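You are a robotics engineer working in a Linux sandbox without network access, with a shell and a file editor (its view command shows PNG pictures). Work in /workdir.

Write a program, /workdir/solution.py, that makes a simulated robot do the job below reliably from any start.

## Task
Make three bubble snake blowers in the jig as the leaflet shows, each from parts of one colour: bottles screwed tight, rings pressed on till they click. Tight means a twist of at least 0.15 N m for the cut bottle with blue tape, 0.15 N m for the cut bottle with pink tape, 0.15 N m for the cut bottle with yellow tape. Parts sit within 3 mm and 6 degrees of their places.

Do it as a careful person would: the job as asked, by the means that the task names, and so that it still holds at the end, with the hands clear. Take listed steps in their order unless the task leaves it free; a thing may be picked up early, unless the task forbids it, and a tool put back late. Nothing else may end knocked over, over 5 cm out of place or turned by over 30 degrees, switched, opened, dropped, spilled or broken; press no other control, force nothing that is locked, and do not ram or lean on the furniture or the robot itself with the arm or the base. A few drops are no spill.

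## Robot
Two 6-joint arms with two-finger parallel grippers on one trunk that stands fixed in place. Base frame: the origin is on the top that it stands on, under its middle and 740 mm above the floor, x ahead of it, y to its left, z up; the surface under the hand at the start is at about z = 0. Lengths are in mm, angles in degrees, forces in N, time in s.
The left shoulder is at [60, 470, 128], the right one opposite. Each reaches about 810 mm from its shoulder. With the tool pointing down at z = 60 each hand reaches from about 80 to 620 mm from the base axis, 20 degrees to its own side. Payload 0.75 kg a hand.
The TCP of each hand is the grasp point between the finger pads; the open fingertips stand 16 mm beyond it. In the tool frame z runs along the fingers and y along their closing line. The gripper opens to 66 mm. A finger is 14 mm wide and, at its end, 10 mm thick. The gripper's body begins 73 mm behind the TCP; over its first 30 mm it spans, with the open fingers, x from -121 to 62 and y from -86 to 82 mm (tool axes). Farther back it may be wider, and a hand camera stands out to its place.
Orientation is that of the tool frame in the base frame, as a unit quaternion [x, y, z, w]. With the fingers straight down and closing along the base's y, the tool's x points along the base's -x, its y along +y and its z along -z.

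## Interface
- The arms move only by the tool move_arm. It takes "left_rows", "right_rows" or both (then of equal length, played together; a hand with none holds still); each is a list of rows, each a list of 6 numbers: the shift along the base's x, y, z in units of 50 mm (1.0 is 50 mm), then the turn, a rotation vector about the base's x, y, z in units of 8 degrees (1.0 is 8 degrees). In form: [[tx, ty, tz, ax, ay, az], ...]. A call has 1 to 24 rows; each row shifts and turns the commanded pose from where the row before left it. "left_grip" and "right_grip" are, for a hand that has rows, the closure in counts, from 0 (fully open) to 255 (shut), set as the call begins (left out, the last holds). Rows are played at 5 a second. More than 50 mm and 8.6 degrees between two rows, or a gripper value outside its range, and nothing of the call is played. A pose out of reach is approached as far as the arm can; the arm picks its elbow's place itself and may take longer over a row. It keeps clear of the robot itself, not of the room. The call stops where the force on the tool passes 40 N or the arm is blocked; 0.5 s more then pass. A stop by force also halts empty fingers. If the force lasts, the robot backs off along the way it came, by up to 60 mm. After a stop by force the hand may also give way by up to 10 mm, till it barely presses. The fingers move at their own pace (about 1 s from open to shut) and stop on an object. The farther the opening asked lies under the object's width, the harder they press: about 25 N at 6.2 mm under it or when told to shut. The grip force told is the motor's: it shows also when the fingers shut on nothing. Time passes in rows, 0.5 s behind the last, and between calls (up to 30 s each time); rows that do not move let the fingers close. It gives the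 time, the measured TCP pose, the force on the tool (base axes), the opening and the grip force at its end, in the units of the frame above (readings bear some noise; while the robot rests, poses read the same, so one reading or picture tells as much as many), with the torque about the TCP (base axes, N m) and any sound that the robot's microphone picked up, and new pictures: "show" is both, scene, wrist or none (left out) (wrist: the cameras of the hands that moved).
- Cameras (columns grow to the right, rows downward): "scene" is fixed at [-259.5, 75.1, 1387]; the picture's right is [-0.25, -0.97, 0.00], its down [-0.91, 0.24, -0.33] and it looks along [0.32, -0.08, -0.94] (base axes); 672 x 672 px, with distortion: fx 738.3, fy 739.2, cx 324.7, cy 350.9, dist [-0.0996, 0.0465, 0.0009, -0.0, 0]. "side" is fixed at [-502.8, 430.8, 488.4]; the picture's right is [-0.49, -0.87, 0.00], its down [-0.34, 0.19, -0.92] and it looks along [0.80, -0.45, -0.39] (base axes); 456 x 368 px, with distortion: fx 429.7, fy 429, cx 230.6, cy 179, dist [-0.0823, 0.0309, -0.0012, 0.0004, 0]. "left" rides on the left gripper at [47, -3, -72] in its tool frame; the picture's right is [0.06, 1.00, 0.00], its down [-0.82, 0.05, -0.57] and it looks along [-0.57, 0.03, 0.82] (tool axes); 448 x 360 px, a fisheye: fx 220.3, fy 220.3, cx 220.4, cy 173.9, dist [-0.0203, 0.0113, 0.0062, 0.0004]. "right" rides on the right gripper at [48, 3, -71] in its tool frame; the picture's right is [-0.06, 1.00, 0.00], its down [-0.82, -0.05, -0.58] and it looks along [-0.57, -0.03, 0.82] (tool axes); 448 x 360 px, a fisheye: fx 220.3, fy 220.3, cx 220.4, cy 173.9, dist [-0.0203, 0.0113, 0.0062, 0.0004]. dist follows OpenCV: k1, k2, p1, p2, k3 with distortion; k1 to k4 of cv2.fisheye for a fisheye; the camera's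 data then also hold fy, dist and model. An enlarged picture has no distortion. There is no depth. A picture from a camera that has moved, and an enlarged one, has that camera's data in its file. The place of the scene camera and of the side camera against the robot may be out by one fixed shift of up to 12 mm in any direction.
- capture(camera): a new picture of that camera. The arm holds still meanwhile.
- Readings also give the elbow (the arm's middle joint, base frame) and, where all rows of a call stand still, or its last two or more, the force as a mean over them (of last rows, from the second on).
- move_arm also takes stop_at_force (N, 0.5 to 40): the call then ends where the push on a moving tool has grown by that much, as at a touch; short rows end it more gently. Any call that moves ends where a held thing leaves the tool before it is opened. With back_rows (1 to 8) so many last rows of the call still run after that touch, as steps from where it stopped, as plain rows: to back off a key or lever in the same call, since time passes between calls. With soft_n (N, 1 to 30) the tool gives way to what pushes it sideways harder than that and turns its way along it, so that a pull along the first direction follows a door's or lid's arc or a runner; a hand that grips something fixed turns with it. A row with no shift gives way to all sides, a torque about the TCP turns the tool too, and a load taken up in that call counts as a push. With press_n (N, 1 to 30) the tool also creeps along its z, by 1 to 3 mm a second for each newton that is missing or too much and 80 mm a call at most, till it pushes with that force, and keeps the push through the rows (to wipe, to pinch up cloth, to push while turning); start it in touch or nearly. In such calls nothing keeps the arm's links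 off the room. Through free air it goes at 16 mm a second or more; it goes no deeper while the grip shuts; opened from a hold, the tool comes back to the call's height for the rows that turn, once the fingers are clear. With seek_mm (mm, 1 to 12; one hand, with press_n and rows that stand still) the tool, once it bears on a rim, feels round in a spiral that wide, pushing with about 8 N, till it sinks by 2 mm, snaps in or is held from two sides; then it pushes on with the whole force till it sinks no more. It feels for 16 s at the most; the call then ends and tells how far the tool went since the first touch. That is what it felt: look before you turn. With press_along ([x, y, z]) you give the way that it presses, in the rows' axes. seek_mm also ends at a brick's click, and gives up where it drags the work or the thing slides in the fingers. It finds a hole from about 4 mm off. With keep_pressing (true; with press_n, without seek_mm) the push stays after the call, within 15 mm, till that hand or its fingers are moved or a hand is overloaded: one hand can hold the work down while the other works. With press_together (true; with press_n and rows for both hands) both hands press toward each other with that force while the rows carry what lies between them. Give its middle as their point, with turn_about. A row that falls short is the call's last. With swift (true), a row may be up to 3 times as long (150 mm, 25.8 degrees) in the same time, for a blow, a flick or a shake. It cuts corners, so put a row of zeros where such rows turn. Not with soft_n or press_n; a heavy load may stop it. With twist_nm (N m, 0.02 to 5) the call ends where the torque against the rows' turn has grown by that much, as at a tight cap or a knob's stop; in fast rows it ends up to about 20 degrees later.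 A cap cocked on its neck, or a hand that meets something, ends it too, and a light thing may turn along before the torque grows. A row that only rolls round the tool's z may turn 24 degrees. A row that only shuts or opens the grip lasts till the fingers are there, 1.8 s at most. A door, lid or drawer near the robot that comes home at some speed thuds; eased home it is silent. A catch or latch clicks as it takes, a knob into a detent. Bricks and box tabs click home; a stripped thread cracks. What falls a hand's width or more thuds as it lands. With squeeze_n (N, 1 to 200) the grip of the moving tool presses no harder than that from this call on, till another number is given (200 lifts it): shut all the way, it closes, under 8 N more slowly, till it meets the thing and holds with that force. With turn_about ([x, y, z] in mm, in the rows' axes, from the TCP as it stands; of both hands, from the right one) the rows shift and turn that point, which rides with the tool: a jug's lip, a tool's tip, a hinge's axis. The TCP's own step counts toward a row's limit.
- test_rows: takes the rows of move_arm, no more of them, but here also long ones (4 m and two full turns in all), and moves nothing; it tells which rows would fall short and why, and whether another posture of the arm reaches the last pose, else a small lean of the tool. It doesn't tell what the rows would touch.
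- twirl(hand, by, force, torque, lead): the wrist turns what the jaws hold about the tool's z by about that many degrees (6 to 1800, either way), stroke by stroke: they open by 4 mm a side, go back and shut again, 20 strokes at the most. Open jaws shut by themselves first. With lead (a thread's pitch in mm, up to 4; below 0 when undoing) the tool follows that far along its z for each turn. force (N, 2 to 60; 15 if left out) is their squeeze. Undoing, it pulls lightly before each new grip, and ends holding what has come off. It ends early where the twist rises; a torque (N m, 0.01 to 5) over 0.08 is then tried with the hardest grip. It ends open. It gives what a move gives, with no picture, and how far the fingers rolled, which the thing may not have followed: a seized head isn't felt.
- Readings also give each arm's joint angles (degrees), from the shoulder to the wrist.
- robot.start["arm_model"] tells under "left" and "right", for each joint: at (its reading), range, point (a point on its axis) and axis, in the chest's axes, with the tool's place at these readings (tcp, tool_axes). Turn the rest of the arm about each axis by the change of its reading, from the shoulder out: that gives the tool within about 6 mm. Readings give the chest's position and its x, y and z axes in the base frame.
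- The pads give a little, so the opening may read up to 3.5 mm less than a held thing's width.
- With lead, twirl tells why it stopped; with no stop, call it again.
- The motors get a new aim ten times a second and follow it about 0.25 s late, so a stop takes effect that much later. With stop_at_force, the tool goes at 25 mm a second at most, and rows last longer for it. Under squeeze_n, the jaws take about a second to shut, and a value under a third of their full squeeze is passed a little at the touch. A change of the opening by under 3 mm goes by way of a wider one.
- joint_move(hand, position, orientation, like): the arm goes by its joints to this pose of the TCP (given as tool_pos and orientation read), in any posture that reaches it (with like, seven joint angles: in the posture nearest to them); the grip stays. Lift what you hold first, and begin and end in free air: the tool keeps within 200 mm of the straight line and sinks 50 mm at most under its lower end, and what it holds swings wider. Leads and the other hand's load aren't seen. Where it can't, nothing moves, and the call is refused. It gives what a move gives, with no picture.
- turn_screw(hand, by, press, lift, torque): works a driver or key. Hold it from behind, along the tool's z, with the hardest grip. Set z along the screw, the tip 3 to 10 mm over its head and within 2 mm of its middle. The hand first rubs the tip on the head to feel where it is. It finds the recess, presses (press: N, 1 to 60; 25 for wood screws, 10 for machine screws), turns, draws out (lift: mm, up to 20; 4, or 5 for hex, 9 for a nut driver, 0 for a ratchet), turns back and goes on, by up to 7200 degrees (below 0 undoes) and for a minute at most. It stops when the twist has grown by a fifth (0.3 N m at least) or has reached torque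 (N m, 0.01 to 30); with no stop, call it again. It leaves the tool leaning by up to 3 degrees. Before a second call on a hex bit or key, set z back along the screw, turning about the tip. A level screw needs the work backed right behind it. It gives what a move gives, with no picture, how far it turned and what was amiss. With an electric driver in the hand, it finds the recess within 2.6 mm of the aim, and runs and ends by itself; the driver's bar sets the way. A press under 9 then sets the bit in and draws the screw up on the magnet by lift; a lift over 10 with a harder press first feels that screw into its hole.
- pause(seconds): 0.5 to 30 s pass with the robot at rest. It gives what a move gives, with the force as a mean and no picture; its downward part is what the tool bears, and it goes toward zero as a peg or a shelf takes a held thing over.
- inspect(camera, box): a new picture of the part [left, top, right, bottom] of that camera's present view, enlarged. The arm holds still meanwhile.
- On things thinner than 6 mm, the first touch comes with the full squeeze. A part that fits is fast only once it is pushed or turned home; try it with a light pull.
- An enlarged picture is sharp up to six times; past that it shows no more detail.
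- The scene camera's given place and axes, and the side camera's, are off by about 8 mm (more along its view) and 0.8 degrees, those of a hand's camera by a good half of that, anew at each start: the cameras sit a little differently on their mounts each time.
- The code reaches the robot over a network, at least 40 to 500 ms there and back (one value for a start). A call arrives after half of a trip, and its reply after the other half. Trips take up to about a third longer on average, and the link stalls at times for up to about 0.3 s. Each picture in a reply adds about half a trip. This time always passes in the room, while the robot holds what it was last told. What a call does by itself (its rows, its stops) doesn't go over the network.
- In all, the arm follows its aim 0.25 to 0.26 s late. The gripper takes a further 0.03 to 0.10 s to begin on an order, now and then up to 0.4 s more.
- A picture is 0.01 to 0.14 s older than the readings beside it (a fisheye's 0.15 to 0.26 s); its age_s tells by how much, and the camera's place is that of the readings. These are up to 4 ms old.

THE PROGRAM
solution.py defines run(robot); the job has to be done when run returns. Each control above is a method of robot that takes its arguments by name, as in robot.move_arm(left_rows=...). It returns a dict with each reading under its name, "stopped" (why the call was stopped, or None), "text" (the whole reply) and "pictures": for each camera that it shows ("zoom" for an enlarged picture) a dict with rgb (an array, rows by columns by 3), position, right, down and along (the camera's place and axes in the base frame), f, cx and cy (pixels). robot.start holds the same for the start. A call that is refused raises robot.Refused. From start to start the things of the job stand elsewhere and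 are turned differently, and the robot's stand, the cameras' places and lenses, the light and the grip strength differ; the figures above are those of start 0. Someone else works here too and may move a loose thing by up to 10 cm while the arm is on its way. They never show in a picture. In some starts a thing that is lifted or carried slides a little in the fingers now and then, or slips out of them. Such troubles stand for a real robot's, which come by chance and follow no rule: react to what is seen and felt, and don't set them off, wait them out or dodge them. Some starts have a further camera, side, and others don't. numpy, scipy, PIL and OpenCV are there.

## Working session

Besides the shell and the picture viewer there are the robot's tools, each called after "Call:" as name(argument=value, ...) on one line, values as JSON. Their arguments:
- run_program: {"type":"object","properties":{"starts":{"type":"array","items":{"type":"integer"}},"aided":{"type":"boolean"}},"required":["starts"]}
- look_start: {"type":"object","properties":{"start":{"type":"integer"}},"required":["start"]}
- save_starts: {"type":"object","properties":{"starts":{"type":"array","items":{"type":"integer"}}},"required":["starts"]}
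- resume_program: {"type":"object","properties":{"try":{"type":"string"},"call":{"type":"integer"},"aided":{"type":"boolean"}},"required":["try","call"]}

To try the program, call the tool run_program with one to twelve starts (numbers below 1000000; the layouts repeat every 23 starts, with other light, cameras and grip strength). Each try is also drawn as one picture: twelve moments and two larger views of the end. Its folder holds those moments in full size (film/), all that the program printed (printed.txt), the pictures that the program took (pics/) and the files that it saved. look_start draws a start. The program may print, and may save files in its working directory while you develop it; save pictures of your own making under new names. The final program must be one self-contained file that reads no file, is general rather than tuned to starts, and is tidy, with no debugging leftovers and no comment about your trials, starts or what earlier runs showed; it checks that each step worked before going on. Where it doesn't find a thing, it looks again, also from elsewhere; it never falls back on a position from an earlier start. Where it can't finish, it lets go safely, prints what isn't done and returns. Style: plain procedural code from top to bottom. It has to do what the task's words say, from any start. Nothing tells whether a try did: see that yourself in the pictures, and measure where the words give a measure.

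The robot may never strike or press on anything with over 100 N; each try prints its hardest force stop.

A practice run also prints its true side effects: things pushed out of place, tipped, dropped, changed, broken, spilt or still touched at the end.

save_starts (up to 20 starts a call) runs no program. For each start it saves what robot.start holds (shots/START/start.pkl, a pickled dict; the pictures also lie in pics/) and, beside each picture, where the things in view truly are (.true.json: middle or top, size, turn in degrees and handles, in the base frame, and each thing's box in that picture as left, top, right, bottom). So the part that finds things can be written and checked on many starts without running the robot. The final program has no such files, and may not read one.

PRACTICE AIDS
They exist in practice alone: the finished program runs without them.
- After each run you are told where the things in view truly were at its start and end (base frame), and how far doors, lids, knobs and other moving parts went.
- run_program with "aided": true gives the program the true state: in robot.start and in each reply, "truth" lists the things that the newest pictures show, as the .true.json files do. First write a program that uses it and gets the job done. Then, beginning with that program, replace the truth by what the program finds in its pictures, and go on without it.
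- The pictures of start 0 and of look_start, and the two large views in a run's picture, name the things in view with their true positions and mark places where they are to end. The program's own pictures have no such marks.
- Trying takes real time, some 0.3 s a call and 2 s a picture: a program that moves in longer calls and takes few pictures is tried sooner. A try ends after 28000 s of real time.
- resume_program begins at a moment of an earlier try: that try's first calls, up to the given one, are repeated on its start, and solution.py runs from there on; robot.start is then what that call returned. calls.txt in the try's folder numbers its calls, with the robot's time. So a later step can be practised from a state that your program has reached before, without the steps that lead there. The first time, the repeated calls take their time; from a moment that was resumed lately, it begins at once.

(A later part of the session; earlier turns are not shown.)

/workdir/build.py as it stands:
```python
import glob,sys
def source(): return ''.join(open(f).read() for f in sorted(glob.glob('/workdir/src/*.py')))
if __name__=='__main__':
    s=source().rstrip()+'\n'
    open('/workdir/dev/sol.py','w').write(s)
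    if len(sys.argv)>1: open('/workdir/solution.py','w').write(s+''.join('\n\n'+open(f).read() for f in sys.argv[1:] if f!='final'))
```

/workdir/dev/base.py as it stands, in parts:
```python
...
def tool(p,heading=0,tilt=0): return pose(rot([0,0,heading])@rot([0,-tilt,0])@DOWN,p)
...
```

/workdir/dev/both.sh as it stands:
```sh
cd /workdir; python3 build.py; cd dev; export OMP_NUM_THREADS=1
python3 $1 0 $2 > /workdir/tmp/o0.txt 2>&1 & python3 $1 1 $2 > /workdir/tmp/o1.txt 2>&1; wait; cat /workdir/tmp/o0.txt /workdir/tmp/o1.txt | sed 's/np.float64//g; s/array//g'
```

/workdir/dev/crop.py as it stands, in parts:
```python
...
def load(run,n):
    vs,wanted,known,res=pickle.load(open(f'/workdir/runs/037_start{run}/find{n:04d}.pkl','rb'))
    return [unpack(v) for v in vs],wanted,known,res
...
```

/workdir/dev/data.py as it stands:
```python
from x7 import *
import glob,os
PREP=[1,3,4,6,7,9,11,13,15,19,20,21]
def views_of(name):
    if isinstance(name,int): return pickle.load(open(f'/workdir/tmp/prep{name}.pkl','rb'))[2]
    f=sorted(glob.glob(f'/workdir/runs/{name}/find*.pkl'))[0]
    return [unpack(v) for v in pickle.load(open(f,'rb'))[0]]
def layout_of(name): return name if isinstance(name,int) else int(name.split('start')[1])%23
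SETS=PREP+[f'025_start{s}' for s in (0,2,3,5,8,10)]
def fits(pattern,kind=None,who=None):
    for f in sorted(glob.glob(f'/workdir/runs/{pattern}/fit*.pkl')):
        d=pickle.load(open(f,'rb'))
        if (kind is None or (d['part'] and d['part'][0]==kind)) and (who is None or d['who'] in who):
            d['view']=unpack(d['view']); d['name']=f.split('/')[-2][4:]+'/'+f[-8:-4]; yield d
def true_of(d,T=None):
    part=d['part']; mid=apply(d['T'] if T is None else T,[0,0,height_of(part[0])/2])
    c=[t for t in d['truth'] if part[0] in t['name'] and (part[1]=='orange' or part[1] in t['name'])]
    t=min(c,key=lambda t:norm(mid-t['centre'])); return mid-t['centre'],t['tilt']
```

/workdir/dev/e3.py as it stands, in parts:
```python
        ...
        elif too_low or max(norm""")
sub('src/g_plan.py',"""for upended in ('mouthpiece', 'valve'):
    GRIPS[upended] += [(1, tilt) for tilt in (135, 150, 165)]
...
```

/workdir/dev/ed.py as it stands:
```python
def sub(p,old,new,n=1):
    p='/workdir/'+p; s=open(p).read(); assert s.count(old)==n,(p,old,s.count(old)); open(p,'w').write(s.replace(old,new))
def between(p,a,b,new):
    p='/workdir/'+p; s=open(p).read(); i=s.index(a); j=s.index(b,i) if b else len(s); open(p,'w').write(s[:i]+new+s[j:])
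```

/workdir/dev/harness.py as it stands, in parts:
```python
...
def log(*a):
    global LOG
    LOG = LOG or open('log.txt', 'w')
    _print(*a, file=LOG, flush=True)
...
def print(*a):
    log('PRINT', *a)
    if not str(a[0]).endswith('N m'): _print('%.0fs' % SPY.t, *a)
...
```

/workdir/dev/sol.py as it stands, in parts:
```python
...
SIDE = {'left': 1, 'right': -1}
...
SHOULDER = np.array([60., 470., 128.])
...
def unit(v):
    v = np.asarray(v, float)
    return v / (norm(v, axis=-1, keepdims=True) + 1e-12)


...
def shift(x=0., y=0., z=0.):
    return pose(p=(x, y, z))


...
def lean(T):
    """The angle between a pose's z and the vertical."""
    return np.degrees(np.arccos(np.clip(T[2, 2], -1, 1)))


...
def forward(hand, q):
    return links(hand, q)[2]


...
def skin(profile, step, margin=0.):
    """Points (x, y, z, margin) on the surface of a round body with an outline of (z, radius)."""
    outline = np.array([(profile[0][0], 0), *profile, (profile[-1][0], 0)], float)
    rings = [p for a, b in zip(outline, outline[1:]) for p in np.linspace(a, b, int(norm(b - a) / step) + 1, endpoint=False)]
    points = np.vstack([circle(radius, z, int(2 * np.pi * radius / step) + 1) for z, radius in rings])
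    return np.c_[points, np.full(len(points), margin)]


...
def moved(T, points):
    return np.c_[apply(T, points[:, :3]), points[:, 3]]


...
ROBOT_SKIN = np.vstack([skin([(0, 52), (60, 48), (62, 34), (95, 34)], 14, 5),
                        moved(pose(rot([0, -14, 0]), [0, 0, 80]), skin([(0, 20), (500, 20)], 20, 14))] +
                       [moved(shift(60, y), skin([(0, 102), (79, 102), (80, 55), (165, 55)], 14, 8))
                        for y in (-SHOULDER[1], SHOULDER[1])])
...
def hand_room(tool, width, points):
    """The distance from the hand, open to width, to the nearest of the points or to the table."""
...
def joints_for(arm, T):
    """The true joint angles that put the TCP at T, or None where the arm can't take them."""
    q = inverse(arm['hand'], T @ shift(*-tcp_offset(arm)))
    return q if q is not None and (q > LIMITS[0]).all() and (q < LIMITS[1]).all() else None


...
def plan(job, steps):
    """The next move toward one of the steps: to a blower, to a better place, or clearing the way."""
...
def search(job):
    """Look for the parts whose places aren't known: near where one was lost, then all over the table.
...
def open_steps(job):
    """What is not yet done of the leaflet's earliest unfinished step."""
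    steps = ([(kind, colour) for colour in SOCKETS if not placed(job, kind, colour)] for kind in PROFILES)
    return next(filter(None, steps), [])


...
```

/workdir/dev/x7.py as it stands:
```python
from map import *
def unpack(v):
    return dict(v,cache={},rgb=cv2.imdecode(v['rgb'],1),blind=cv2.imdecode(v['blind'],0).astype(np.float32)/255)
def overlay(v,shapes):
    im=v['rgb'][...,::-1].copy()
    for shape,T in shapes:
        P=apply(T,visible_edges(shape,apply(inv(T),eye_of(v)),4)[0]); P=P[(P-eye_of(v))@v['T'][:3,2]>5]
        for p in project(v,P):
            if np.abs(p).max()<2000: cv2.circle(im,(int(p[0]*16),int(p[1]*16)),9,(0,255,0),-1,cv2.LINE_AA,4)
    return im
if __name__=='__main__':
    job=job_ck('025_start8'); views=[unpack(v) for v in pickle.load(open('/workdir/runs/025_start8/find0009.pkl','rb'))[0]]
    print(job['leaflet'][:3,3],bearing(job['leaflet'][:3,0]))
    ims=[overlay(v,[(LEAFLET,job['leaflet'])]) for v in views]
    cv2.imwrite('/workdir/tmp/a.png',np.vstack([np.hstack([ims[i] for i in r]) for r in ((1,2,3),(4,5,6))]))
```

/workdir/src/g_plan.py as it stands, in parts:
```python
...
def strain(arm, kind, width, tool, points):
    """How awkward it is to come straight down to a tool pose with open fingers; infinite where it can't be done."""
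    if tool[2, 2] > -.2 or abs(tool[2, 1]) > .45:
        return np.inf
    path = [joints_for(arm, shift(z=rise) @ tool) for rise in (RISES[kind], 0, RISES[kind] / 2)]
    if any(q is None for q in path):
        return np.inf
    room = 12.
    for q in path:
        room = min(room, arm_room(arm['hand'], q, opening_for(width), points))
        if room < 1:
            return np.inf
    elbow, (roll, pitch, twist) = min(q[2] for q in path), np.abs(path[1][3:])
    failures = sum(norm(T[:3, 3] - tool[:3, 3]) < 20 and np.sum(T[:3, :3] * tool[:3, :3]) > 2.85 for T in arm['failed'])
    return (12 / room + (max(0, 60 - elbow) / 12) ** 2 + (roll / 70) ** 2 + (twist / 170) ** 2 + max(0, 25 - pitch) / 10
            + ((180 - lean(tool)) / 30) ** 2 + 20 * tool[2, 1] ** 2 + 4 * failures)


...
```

```bash
cd /workdir/dev && cat > t40.py <<'E'
from data import *
import re
cases=[('035_start201',0),('035_start201',1),('035_start210',0),('037_start51',0),('041_start316',0),('041_start316',1),('042_start339',0),('042_start339',1),('042_start344',0),('041_start333',0)]
out=[]
for i,(run,k) in enumerate(cases):
    if i%2!=int(sys.argv[1]): continue
    L=open(f'/workdir/runs/{run}/log.txt').read().split('\n')
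    j=[n for n,l in enumerate(L) if 'PRINT the fingers did not get down' in l][k]
    ck=[l for l in L[:j] if l.startswith('CHECKPOINT')][-1].split()[-1]
    s=[l for l in L[:j] if 'settle<pick' in l][-1]
    pos=np.array(re.search(r'\| \[(.*?)\]',s)[1].split(),float); w=float(re.search(r' w(\S+) g',s)[1]); F=re.search(r'F\[(.*?)\]',s)[1]
    job,n=pickle.load(open(f'/workdir/runs/{run}/ck_{ck}.pkl','rb')); job.setdefault('fallen',set())
    m=plan(job,open_steps(job)); arm=m['arm']; tool=m['thing']['T']@m['grasp']
    q=joints_for(arm,tool); R=forward(arm['hand'],q-arm['offsets']); S=R.copy(); S[:3,3]=pos
    base=moved(shift(60,470*SIDE[arm['hand']]),skin([(0,102),(79,102),(80,55),(165,55)],4,8))
    out.append((arm['hand'],S,w))
    print(run,m['thing']['part'][0],'F',F,'d %.0f'%norm(pos[:2]-[60,470*SIDE[arm['hand']]]),'z %.0f goal %.0f'%(pos[2],R[2,3]),'tilt %.0f'%(180-lean(S)),'closing.radial %.2f'%abs(S[:2,1]@unit(pos[:2]-[60,470*SIDE[arm['hand']]])),'x.radial %.2f'%(S[:2,0]@unit(pos[:2]-[60,470*SIDE[arm['hand']]])),
      'w',w,'room stall: %.1f / open %.1f'%(hand_room(S,w,base),hand_room(S,66,base)),'goal true %.1f read %.1f open %.1f'%(hand_room(tool,w,base),hand_room(R,w,base),hand_room(R,66,base)),q.round())
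E
bash both.sh t40.py; cat reach2.py | head -40
```

```text
035_start201 mouthpiece F -1  0  2 d 144 z 63 goal 53 tilt 17 closing.radial 0.68 x.radial 0.70 w 52.8 room stall: 1.1 / open -1.7 goal true 4.0 read -1.5 open -4.4 [  -2.  -19.  148.    8.   65. -155.]
035_start210 mouthpiece F  0  3 -6 d 695 z 61 goal 54 tilt 46 closing.radial 0.20 x.radial -0.67 w 52.8 room stall: 30.0 / open 30.0 goal true 30.0 read 30.0 open 30.0 [ 79.  48.  60.  21.  29. -28.]
041_start316 mouthpiece F 0 1 2 d 144 z 63 goal 52 tilt 17 closing.radial 0.68 x.radial 0.70 w 52.9 room stall: 0.8 / open -1.8 goal true 3.7 read -1.9 open -4.4 [  -2.  -19.  148.    8.   65. -155.]
042_start339 mouthpiece F 1 0 1 d 141 z 95 goal 52 tilt 16 closing.radial 0.57 x.radial 0.79 w 53.0 room stall: 6.6 / open 4.5 goal true 4.4 read -0.1 open -1.8 [ 18. -19. 148.  -8.  65. 156.]
042_start344 valve F 1 0 3 d 144 z 59 goal 33 tilt 16 closing.radial 0.66 x.radial 0.72 w 33.1 room stall: 3.4 / open -1.5 goal true 3.1 read -0.2 open -4.4 [  50.  -16.  150.    8.   60. -156.]
035_start201 mouthpiece F 0 1 1 d 142 z 95 goal 52 tilt 16 closing.radial 0.63 x.radial 0.75 w 52.8 room stall: 5.9 / open 3.3 goal true 1.1 read -2.7 open -4.8 [ 19. -19. 148.  -8.  65. 153.]
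037_start51 mouthpiece F -1  0 -6 d 476 z 57 goal 49 tilt 28 closing.radial 0.11 x.radial -0.88 w 53.0 room stall: 30.0 / open 30.0 goal true 30.0 read 30.0 open 30.0 [ 69.  16. 110.  -9.  25.  15.]
041_start316 mouthpiece F 0 0 2 d 142 z 95 goal 52 tilt 16 closing.radial 0.61 x.radial 0.76 w 52.9 room stall: 6.2 / open 3.7 goal true 2.7 read -2.0 open -4.1 [ 18. -19. 148.  -8.  65. 154.]
042_start339 mouthpiece F -1  0  2 d 144 z 63 goal 54 tilt 17 closing.radial 0.66 x.radial 0.72 w 53.0 room stall: 1.4 / open -0.6 goal true 4.1 read -2.4 open -4.6 [  -1.  -19.  147.    8.   65. -157.]
041_start333 hood F 11  5  0 d 456 z 19 goal 17 tilt 41 closing.radial 0.84 x.radial -0.41 w 66.2 room stall: 8.9 / open 8.9 goal true 12.6 read 7.4 open 7.4 [33. 48. 65. 32. 98. 46.]
import pickle
def run(robot):
    out = []
    for grip in (255, 0):
        rep = robot.move_arm(left_rows=[STILL] * 8, left_grip=grip)
        T0 = read_pose(robot.start, 'left'); q0 = inverse('left', T0)
        def row(A, B): return np.r_[(B[:3, 3] - A[:3, 3]) / 50, rotvec(B[:3, :3] @ A[:3, :3].T) / 8].tolist()
        for dx, dy in mesh(np.arange(-20, 181, 8), np.arange(-180, 1, 8)).reshape(-1, 2):
            if not 90 < np.hypot(dx, dy) < 215: continue
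            T = pointing([60 + dx, 470 + dy, 16], bearing([dx, dy]))
            q1 = inverse('left', shift(z=130) @ T)
            poses = [T0] + [forward('left', x) for x in np.linspace(q0, q1, 5)[1:]] + [shift(z=z) @ T for z in np.linspace(130, 0, 14)[1:]]
            out.append((grip, dx, dy, robot.test_rows(left_rows=[row(A, B) for A, B in zip(poses, poses[1:])])['text']))
    pickle.dump(out, open('reach.pkl', 'wb'))
```

```bash
cd /workdir/dev && cat > e4.py <<'E'
from ed import *
sub('src/g_plan.py',"""    elbow, (roll, pitch, twist) = min(q[2] for q in path), np.abs(path[1][3:])
""","""    if norm(np.abs(tool[:2, 3]) - SHOULDER[:2]) < 190:  # the robot keeps its bases clear of a fully open hand
        room = min(room, max(.8, hand_room(tool, 66, ROBOT_SKIN) - 4))
    elbow, (roll, pitch, twist) = min(q[2] for q in path), np.abs(path[1][3:])
""")
E
python3 e4.py; python3 - <<'E'
s=open('t40.py').read()
s=s.replace("cases=[","cases=[('042_start339',0),('042_start344',0),('041_start316',0),('035_start201',0)]; x=[").replace("q.round())","q.round(),m['cost'].round(1),m['socket'],m['thing']['part'])")
open('t41.py','w').write(s)
E
bash both.sh t41.py; grep -h "PLAN ('mouthpiece', 'blue" ../runs/042_start339/log.txt | cut -c1-150;  grep -h "PLAN ('valve', 'orange') at \[13" ../runs/042_start344/log.txt | cut -c1-150
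```

```text
042_start339 bottle F 1 0 1 d 141 z 95 goal 118 tilt 2 closing.radial 0.80 x.radial -0.60 w 53.0 room stall: -3.5 / open -6.6 goal true 30.0 read 30.0 open 30.0 [64. 30. 69. -0. 82.  1.] 10.0 None ('bottle', 'pink')
041_start316 bottle F 0 1 2 d 144 z 63 goal 117 tilt 2 closing.radial 0.75 x.radial -0.67 w 52.9 room stall: -7.0 / open -8.0 goal true 30.0 read 30.0 open 30.0 [64. 29. 69. -0. 82.  4.] 10.0 None ('bottle', 'pink')
042_start344 valve F 1 0 3 d 144 z 59 goal 30 tilt 31 closing.radial 0.63 x.radial -0.67 w 33.1 room stall: 4.4 / open -3.2 goal true 15.2 read 14.9 open 8.0 [ 76.  -2. 142. -13.  69. -17.] 10.1 None ('valve', 'orange')
035_start201 bottle F -1  0  2 d 144 z 63 goal 117 tilt 2 closing.radial 0.76 x.radial -0.65 w 52.8 room stall: -7.4 / open -8.0 goal true 30.0 read 30.0 open 30.0 [64. 30. 69. -0. 82.  3.] 10.0 None ('bottle', 'pink')
    PLAN ('mouthpiece', 'blue') at [208.8 448.4  -1.2] lean [0. 0.] yaw 14.3 cost 7.5 left tilt 15 socket blue -> [311.8 103.7  11.7] lean [0. 0.] yaw
    PLAN ('mouthpiece', 'blue') at [208.  448.2  -0.3] lean [0.1 0.4] yaw 8.7 cost 8.0 left tilt 15 socket blue -> [311.8 103.7  11.7] lean [0. 0.] ya
    PLAN ('mouthpiece', 'blue') at [208.6 446.8  -0.2] lean [-0.1 -0. ] yaw 11.3 cost 9.8 left tilt 15 socket blue -> [311.8 103.7  11.7] lean [0. 0.]
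    PLAN ('valve', 'orange') at [137.7 341.   -0.9] lean [0. 0.] yaw -0.9 cost 5.3 left tilt 15 socket yellow -> [306.3  -7.1  41.9] lean [-0.1  0.1] 
    PLAN ('valve', 'orange') at [136.2 341.9  -0.9] lean [ 0.6 -0.1] yaw -1.0 cost 6.5 left tilt 15 socket yellow -> [306.3  -7.1  41.9] lean [-0.1  0
```

```bash
cd /workdir/dev && sed -i "s/m=plan(job,open_steps(job))/m=plan(job,[('mouthpiece','blue')] if '344' not in run else open_steps(job))/" t41.py && bash both.sh t41.py | sed 's/F .*tilt/tilt/; s/room stall.*goal true/goal true/'; cd ..; for s in 040_start311 042_start339 042_start340; do echo == $s; awk '/PLAN/{v=($0~/valve/); buf=""; n=0} v{ if ($0~/lower to|fit0.*(sight|measure)|settle miss/) buf=buf"\n"$0; if ($0~/lift<install/) n++; if ($0~/STAYS/ && n>1) print buf}' runs/$s/log.txt | tail -n +4 | cut -c1-175; done
```

```text
042_start339 mouthpiece tilt 16 closing.radial 0.26 x.radial -0.93 w 53.0 goal true 20.5 read 16.3 open 16.3 [ 13. -16. 146.  -4.  65. -11.] 10.2 blue ('mouthpiece', 'blue')
041_start316 mouthpiece tilt 16 closing.radial 0.29 x.radial -0.92 w 52.9 goal true 16.9 read 12.9 open 12.9 [ 14. -16. 146.  -4.  65. -13.] 10.0 blue ('mouthpiece', 'blue')
042_start344 valve tilt 31 closing.radial 0.63 x.radial -0.67 w 33.1 goal true 15.2 read 14.9 open 8.0 [ 76.  -2. 142. -13.  69. -17.] 10.1 None ('valve', 'orange')
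035_start201 mouthpiece tilt 16 closing.radial 0.29 x.radial -0.92 w 52.8 goal true 17.8 read 14.6 open 14.6 [ 14. -16. 146.  -4.  65. -13.] 10.1 blue ('mouthpiece', 'blue')
== 040_start311
    fit0153 sight_seat mouthpiece-pink ok n10 sup 0.46 match 0.72 moved [ 1.4 -0.7 -0.4] [ 0.6  0.  -0.4] -> [302.4   0.2  11.9] lean [ 0.1 -0.6] yaw -30.4 
    fit0158 measure_in_hand valve-orange ok n2 sup 0.56 match 0.88 moved [ 2.7 -2.2  0.4] [1.5 1.1 0.1] -> [305.3  -1.   76.8] lean [ 1.3 -1.3] yaw 10.1 
    settle miss [1.3 0.4 9.2] [-0.   0.1  0.3]
    lower to 8.0 got 11.5 off [ 1.1 -0.6]
    fit0173 sight_seat mouthpiece-pink ok n10 sup 0.57 match 0.87 moved [ 0.6 -0.2 -0.5] [0.8 0.5 0.2] -> [301.6   0.6  11.8] lean [ 0.6 -0.7] yaw -29.9 
    fit0178 measure_in_hand valve-orange ok n2 sup 0.51 match 0.87 moved [-0.1  3.3  1.9] [ 9.1  1.  -2.9] -> [302.3   6.5  83.7] lean [ 0.7 -8.8] yaw 7.2 
    settle miss [-0.2  1.2 -1.9] [ 0.2  0.1 -0.3]
    lower to 8.0 got 13.2 off [ 0.9 -0.8]
    fit0193 sight_seat mouthpiece-pink ok n2 sup 0.51 match 0.86 moved [ 0.9 -1.1 -0.6] [ 0.6 -0.2 -0.5] -> [301.9  -0.3  11.7] lean [-0.1 -0.5] yaw -30.6 
    fit0197 measure_in_hand valve-orange ok n2 sup 0.54 match 0.88 moved [-1.3  2.5  1.5] [4.8 2.7 1.3] -> [300.1  -1.4  85.5] lean [ 2.5 -4.5] yaw 11.2 
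    settle miss [-0.3  2.7 -5. ] [0.2 0.3 0.1]
    lower to 8.0 got 10.0 off [0.1 1.7]
    lower to 1.0 got 4.4 off [-1.2  1.6]
== 042_start339
    fit0237 sight_seat mouthpiece-pink ok n2 sup 0.64 match 0.92 moved [0.  1.2 0.5] [ 0.3  0.4 -0.8] -> [311.8  -0.1  12.2] lean [ 0.4 -0.3] yaw -30.8 
    fit0242 measure_in_hand valve-orange ok n2 sup 0.60 match 0.92 moved [-0.3  1.2 -2. ] [ 0.2  1.  -0.1] -> [310.3   1.5  81.8] lean [0.8 0.3] yaw -10.0 
    settle miss [ 0.7  0.4 -3.6] [-0.1 -0.1 -0.1]
    lower to 8.0 got 11.2 off [ 1.5 -0.5]
    fit0255 sight_seat mouthpiece-pink ok n2 sup 0.67 match 0.91 moved [-0.1  1.6  0.7] [ 0.8  0.3 -0.3] -> [311.7   0.4  12.4] lean [ 0.4 -0.8] yaw -30.3 
    fit0259 measure_in_hand valve-orange ok n2 sup 0.48 match 0.91 moved [-1.9  3.   2. ] [ 6.6  3.  -1.9] -> [307.3   4.7  86.2] lean [ 2.8 -6.5] yaw -12.0 
    settle miss [ 0.3 -0.   0.1] [-0.2 -0.   0.2]
    lower to 8.0 got 12.8 off [ 1.3 -1.2]
    fit0268 sight_seat mouthpiece-pink ok n2 sup 0.64 match 0.91 moved [0.5 1.1 2.2] [-1.2  0.   0.2] -> [312.3  -0.2  13.9] lean [0.1 1.2] yaw -29.8 
    fit0273 measure_in_hand valve-orange ok n2 sup 0.59 match 0.91 moved [-2.4  2.  -0.7] [10.2  9.4 -0.1] -> [310.5   1.8  85.5] lean [ 8.9 -9.6] yaw -9.4 
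    settle miss [-0.5  0.2 -1.2] [0.1 0.2 0.2]
    lower to 8.0 got 8.4 off [-0.9  0.3]
    lower to 1.0 got 1.6 off [-1.1  0.3]
== 042_start340
    fit0218 sight_seat mouthpiece-yellow ok n10 sup 0.52 match 0.72 moved [-2.9 -1.8  2.6] [-0.  -0.2 -0.3] -> [ 301.8 -203.2   15.1] lean [-0.2  0.1] yaw 30.3 
    fit0222 measure_in_hand valve-orange ok n22 sup 0.29 match 0.75 moved [-5.5  1.8  2.6] [-0.9  2.  -1. ] -> [ 296.7 -202.    82.4] lean [2.  1.2] yaw 109.7 
    settle miss [ 0.4 -0.4  0.3] [-0.1 -0.3  0.2]
    lower to 8.0 got 11.8 off [0.7 0.6]
    fit0229 sight_seat mouthpiece-yellow ok n2 sup 0.54 match 0.79 moved [-2.5 -1.8  2.7] [ 0.  -0.3 -0.4] -> [ 302.2 -203.2   15.3] lean [-0.3  0.1] yaw 30.2 
    fit0233 measure_in_hand valve-orange ok n22 sup 0.34 match 0.79 moved [-1.   0.2 -1.1] [-1.5 -4.2 -0.7] -> [ 304.5 -202.1   85. ] lean [-4.9  1. ] yaw 109.4 
    settle miss [-0.4 -0.7  0.4] [-0.1  0.2  0.2]
    lower to 8.0 got 12.1 off [0.1 0.2]
    fit0241 sight_seat mouthpiece-yellow ok n10 sup 0.54 match 0.73 moved [-2.7 -1.7  2.4] [-0.  -0.2 -0.4] -> [ 302.  -203.1   15. ] lean [-0.3  0.1] yaw 30.3 
    fit0245 measure_in_hand valve-orange ok n22 sup 0.30 match 0.77 moved [ 3.6 -0.5  1.8] [-0.2 -2.2  0.1] -> [ 306.2 -202.6   87.5] lean [-2.7 -0. ] yaw 110.3 
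    settle miss [-0.2 -0.4  0.2] [-0.1  0.1 -0. ]
    lower to 8.0 got 8.7 off [-1.1  0.2]
    lower to 1.0 got 3.3 off [-0.6  0.8]
```

```bash
cd /workdir && python3 build.py dev/harness.py; du -sh runs; df -h /workdir | tail -1
```

```text
6.1G	runs
/dev/vda        252G  8.3G   73G  11% /
```

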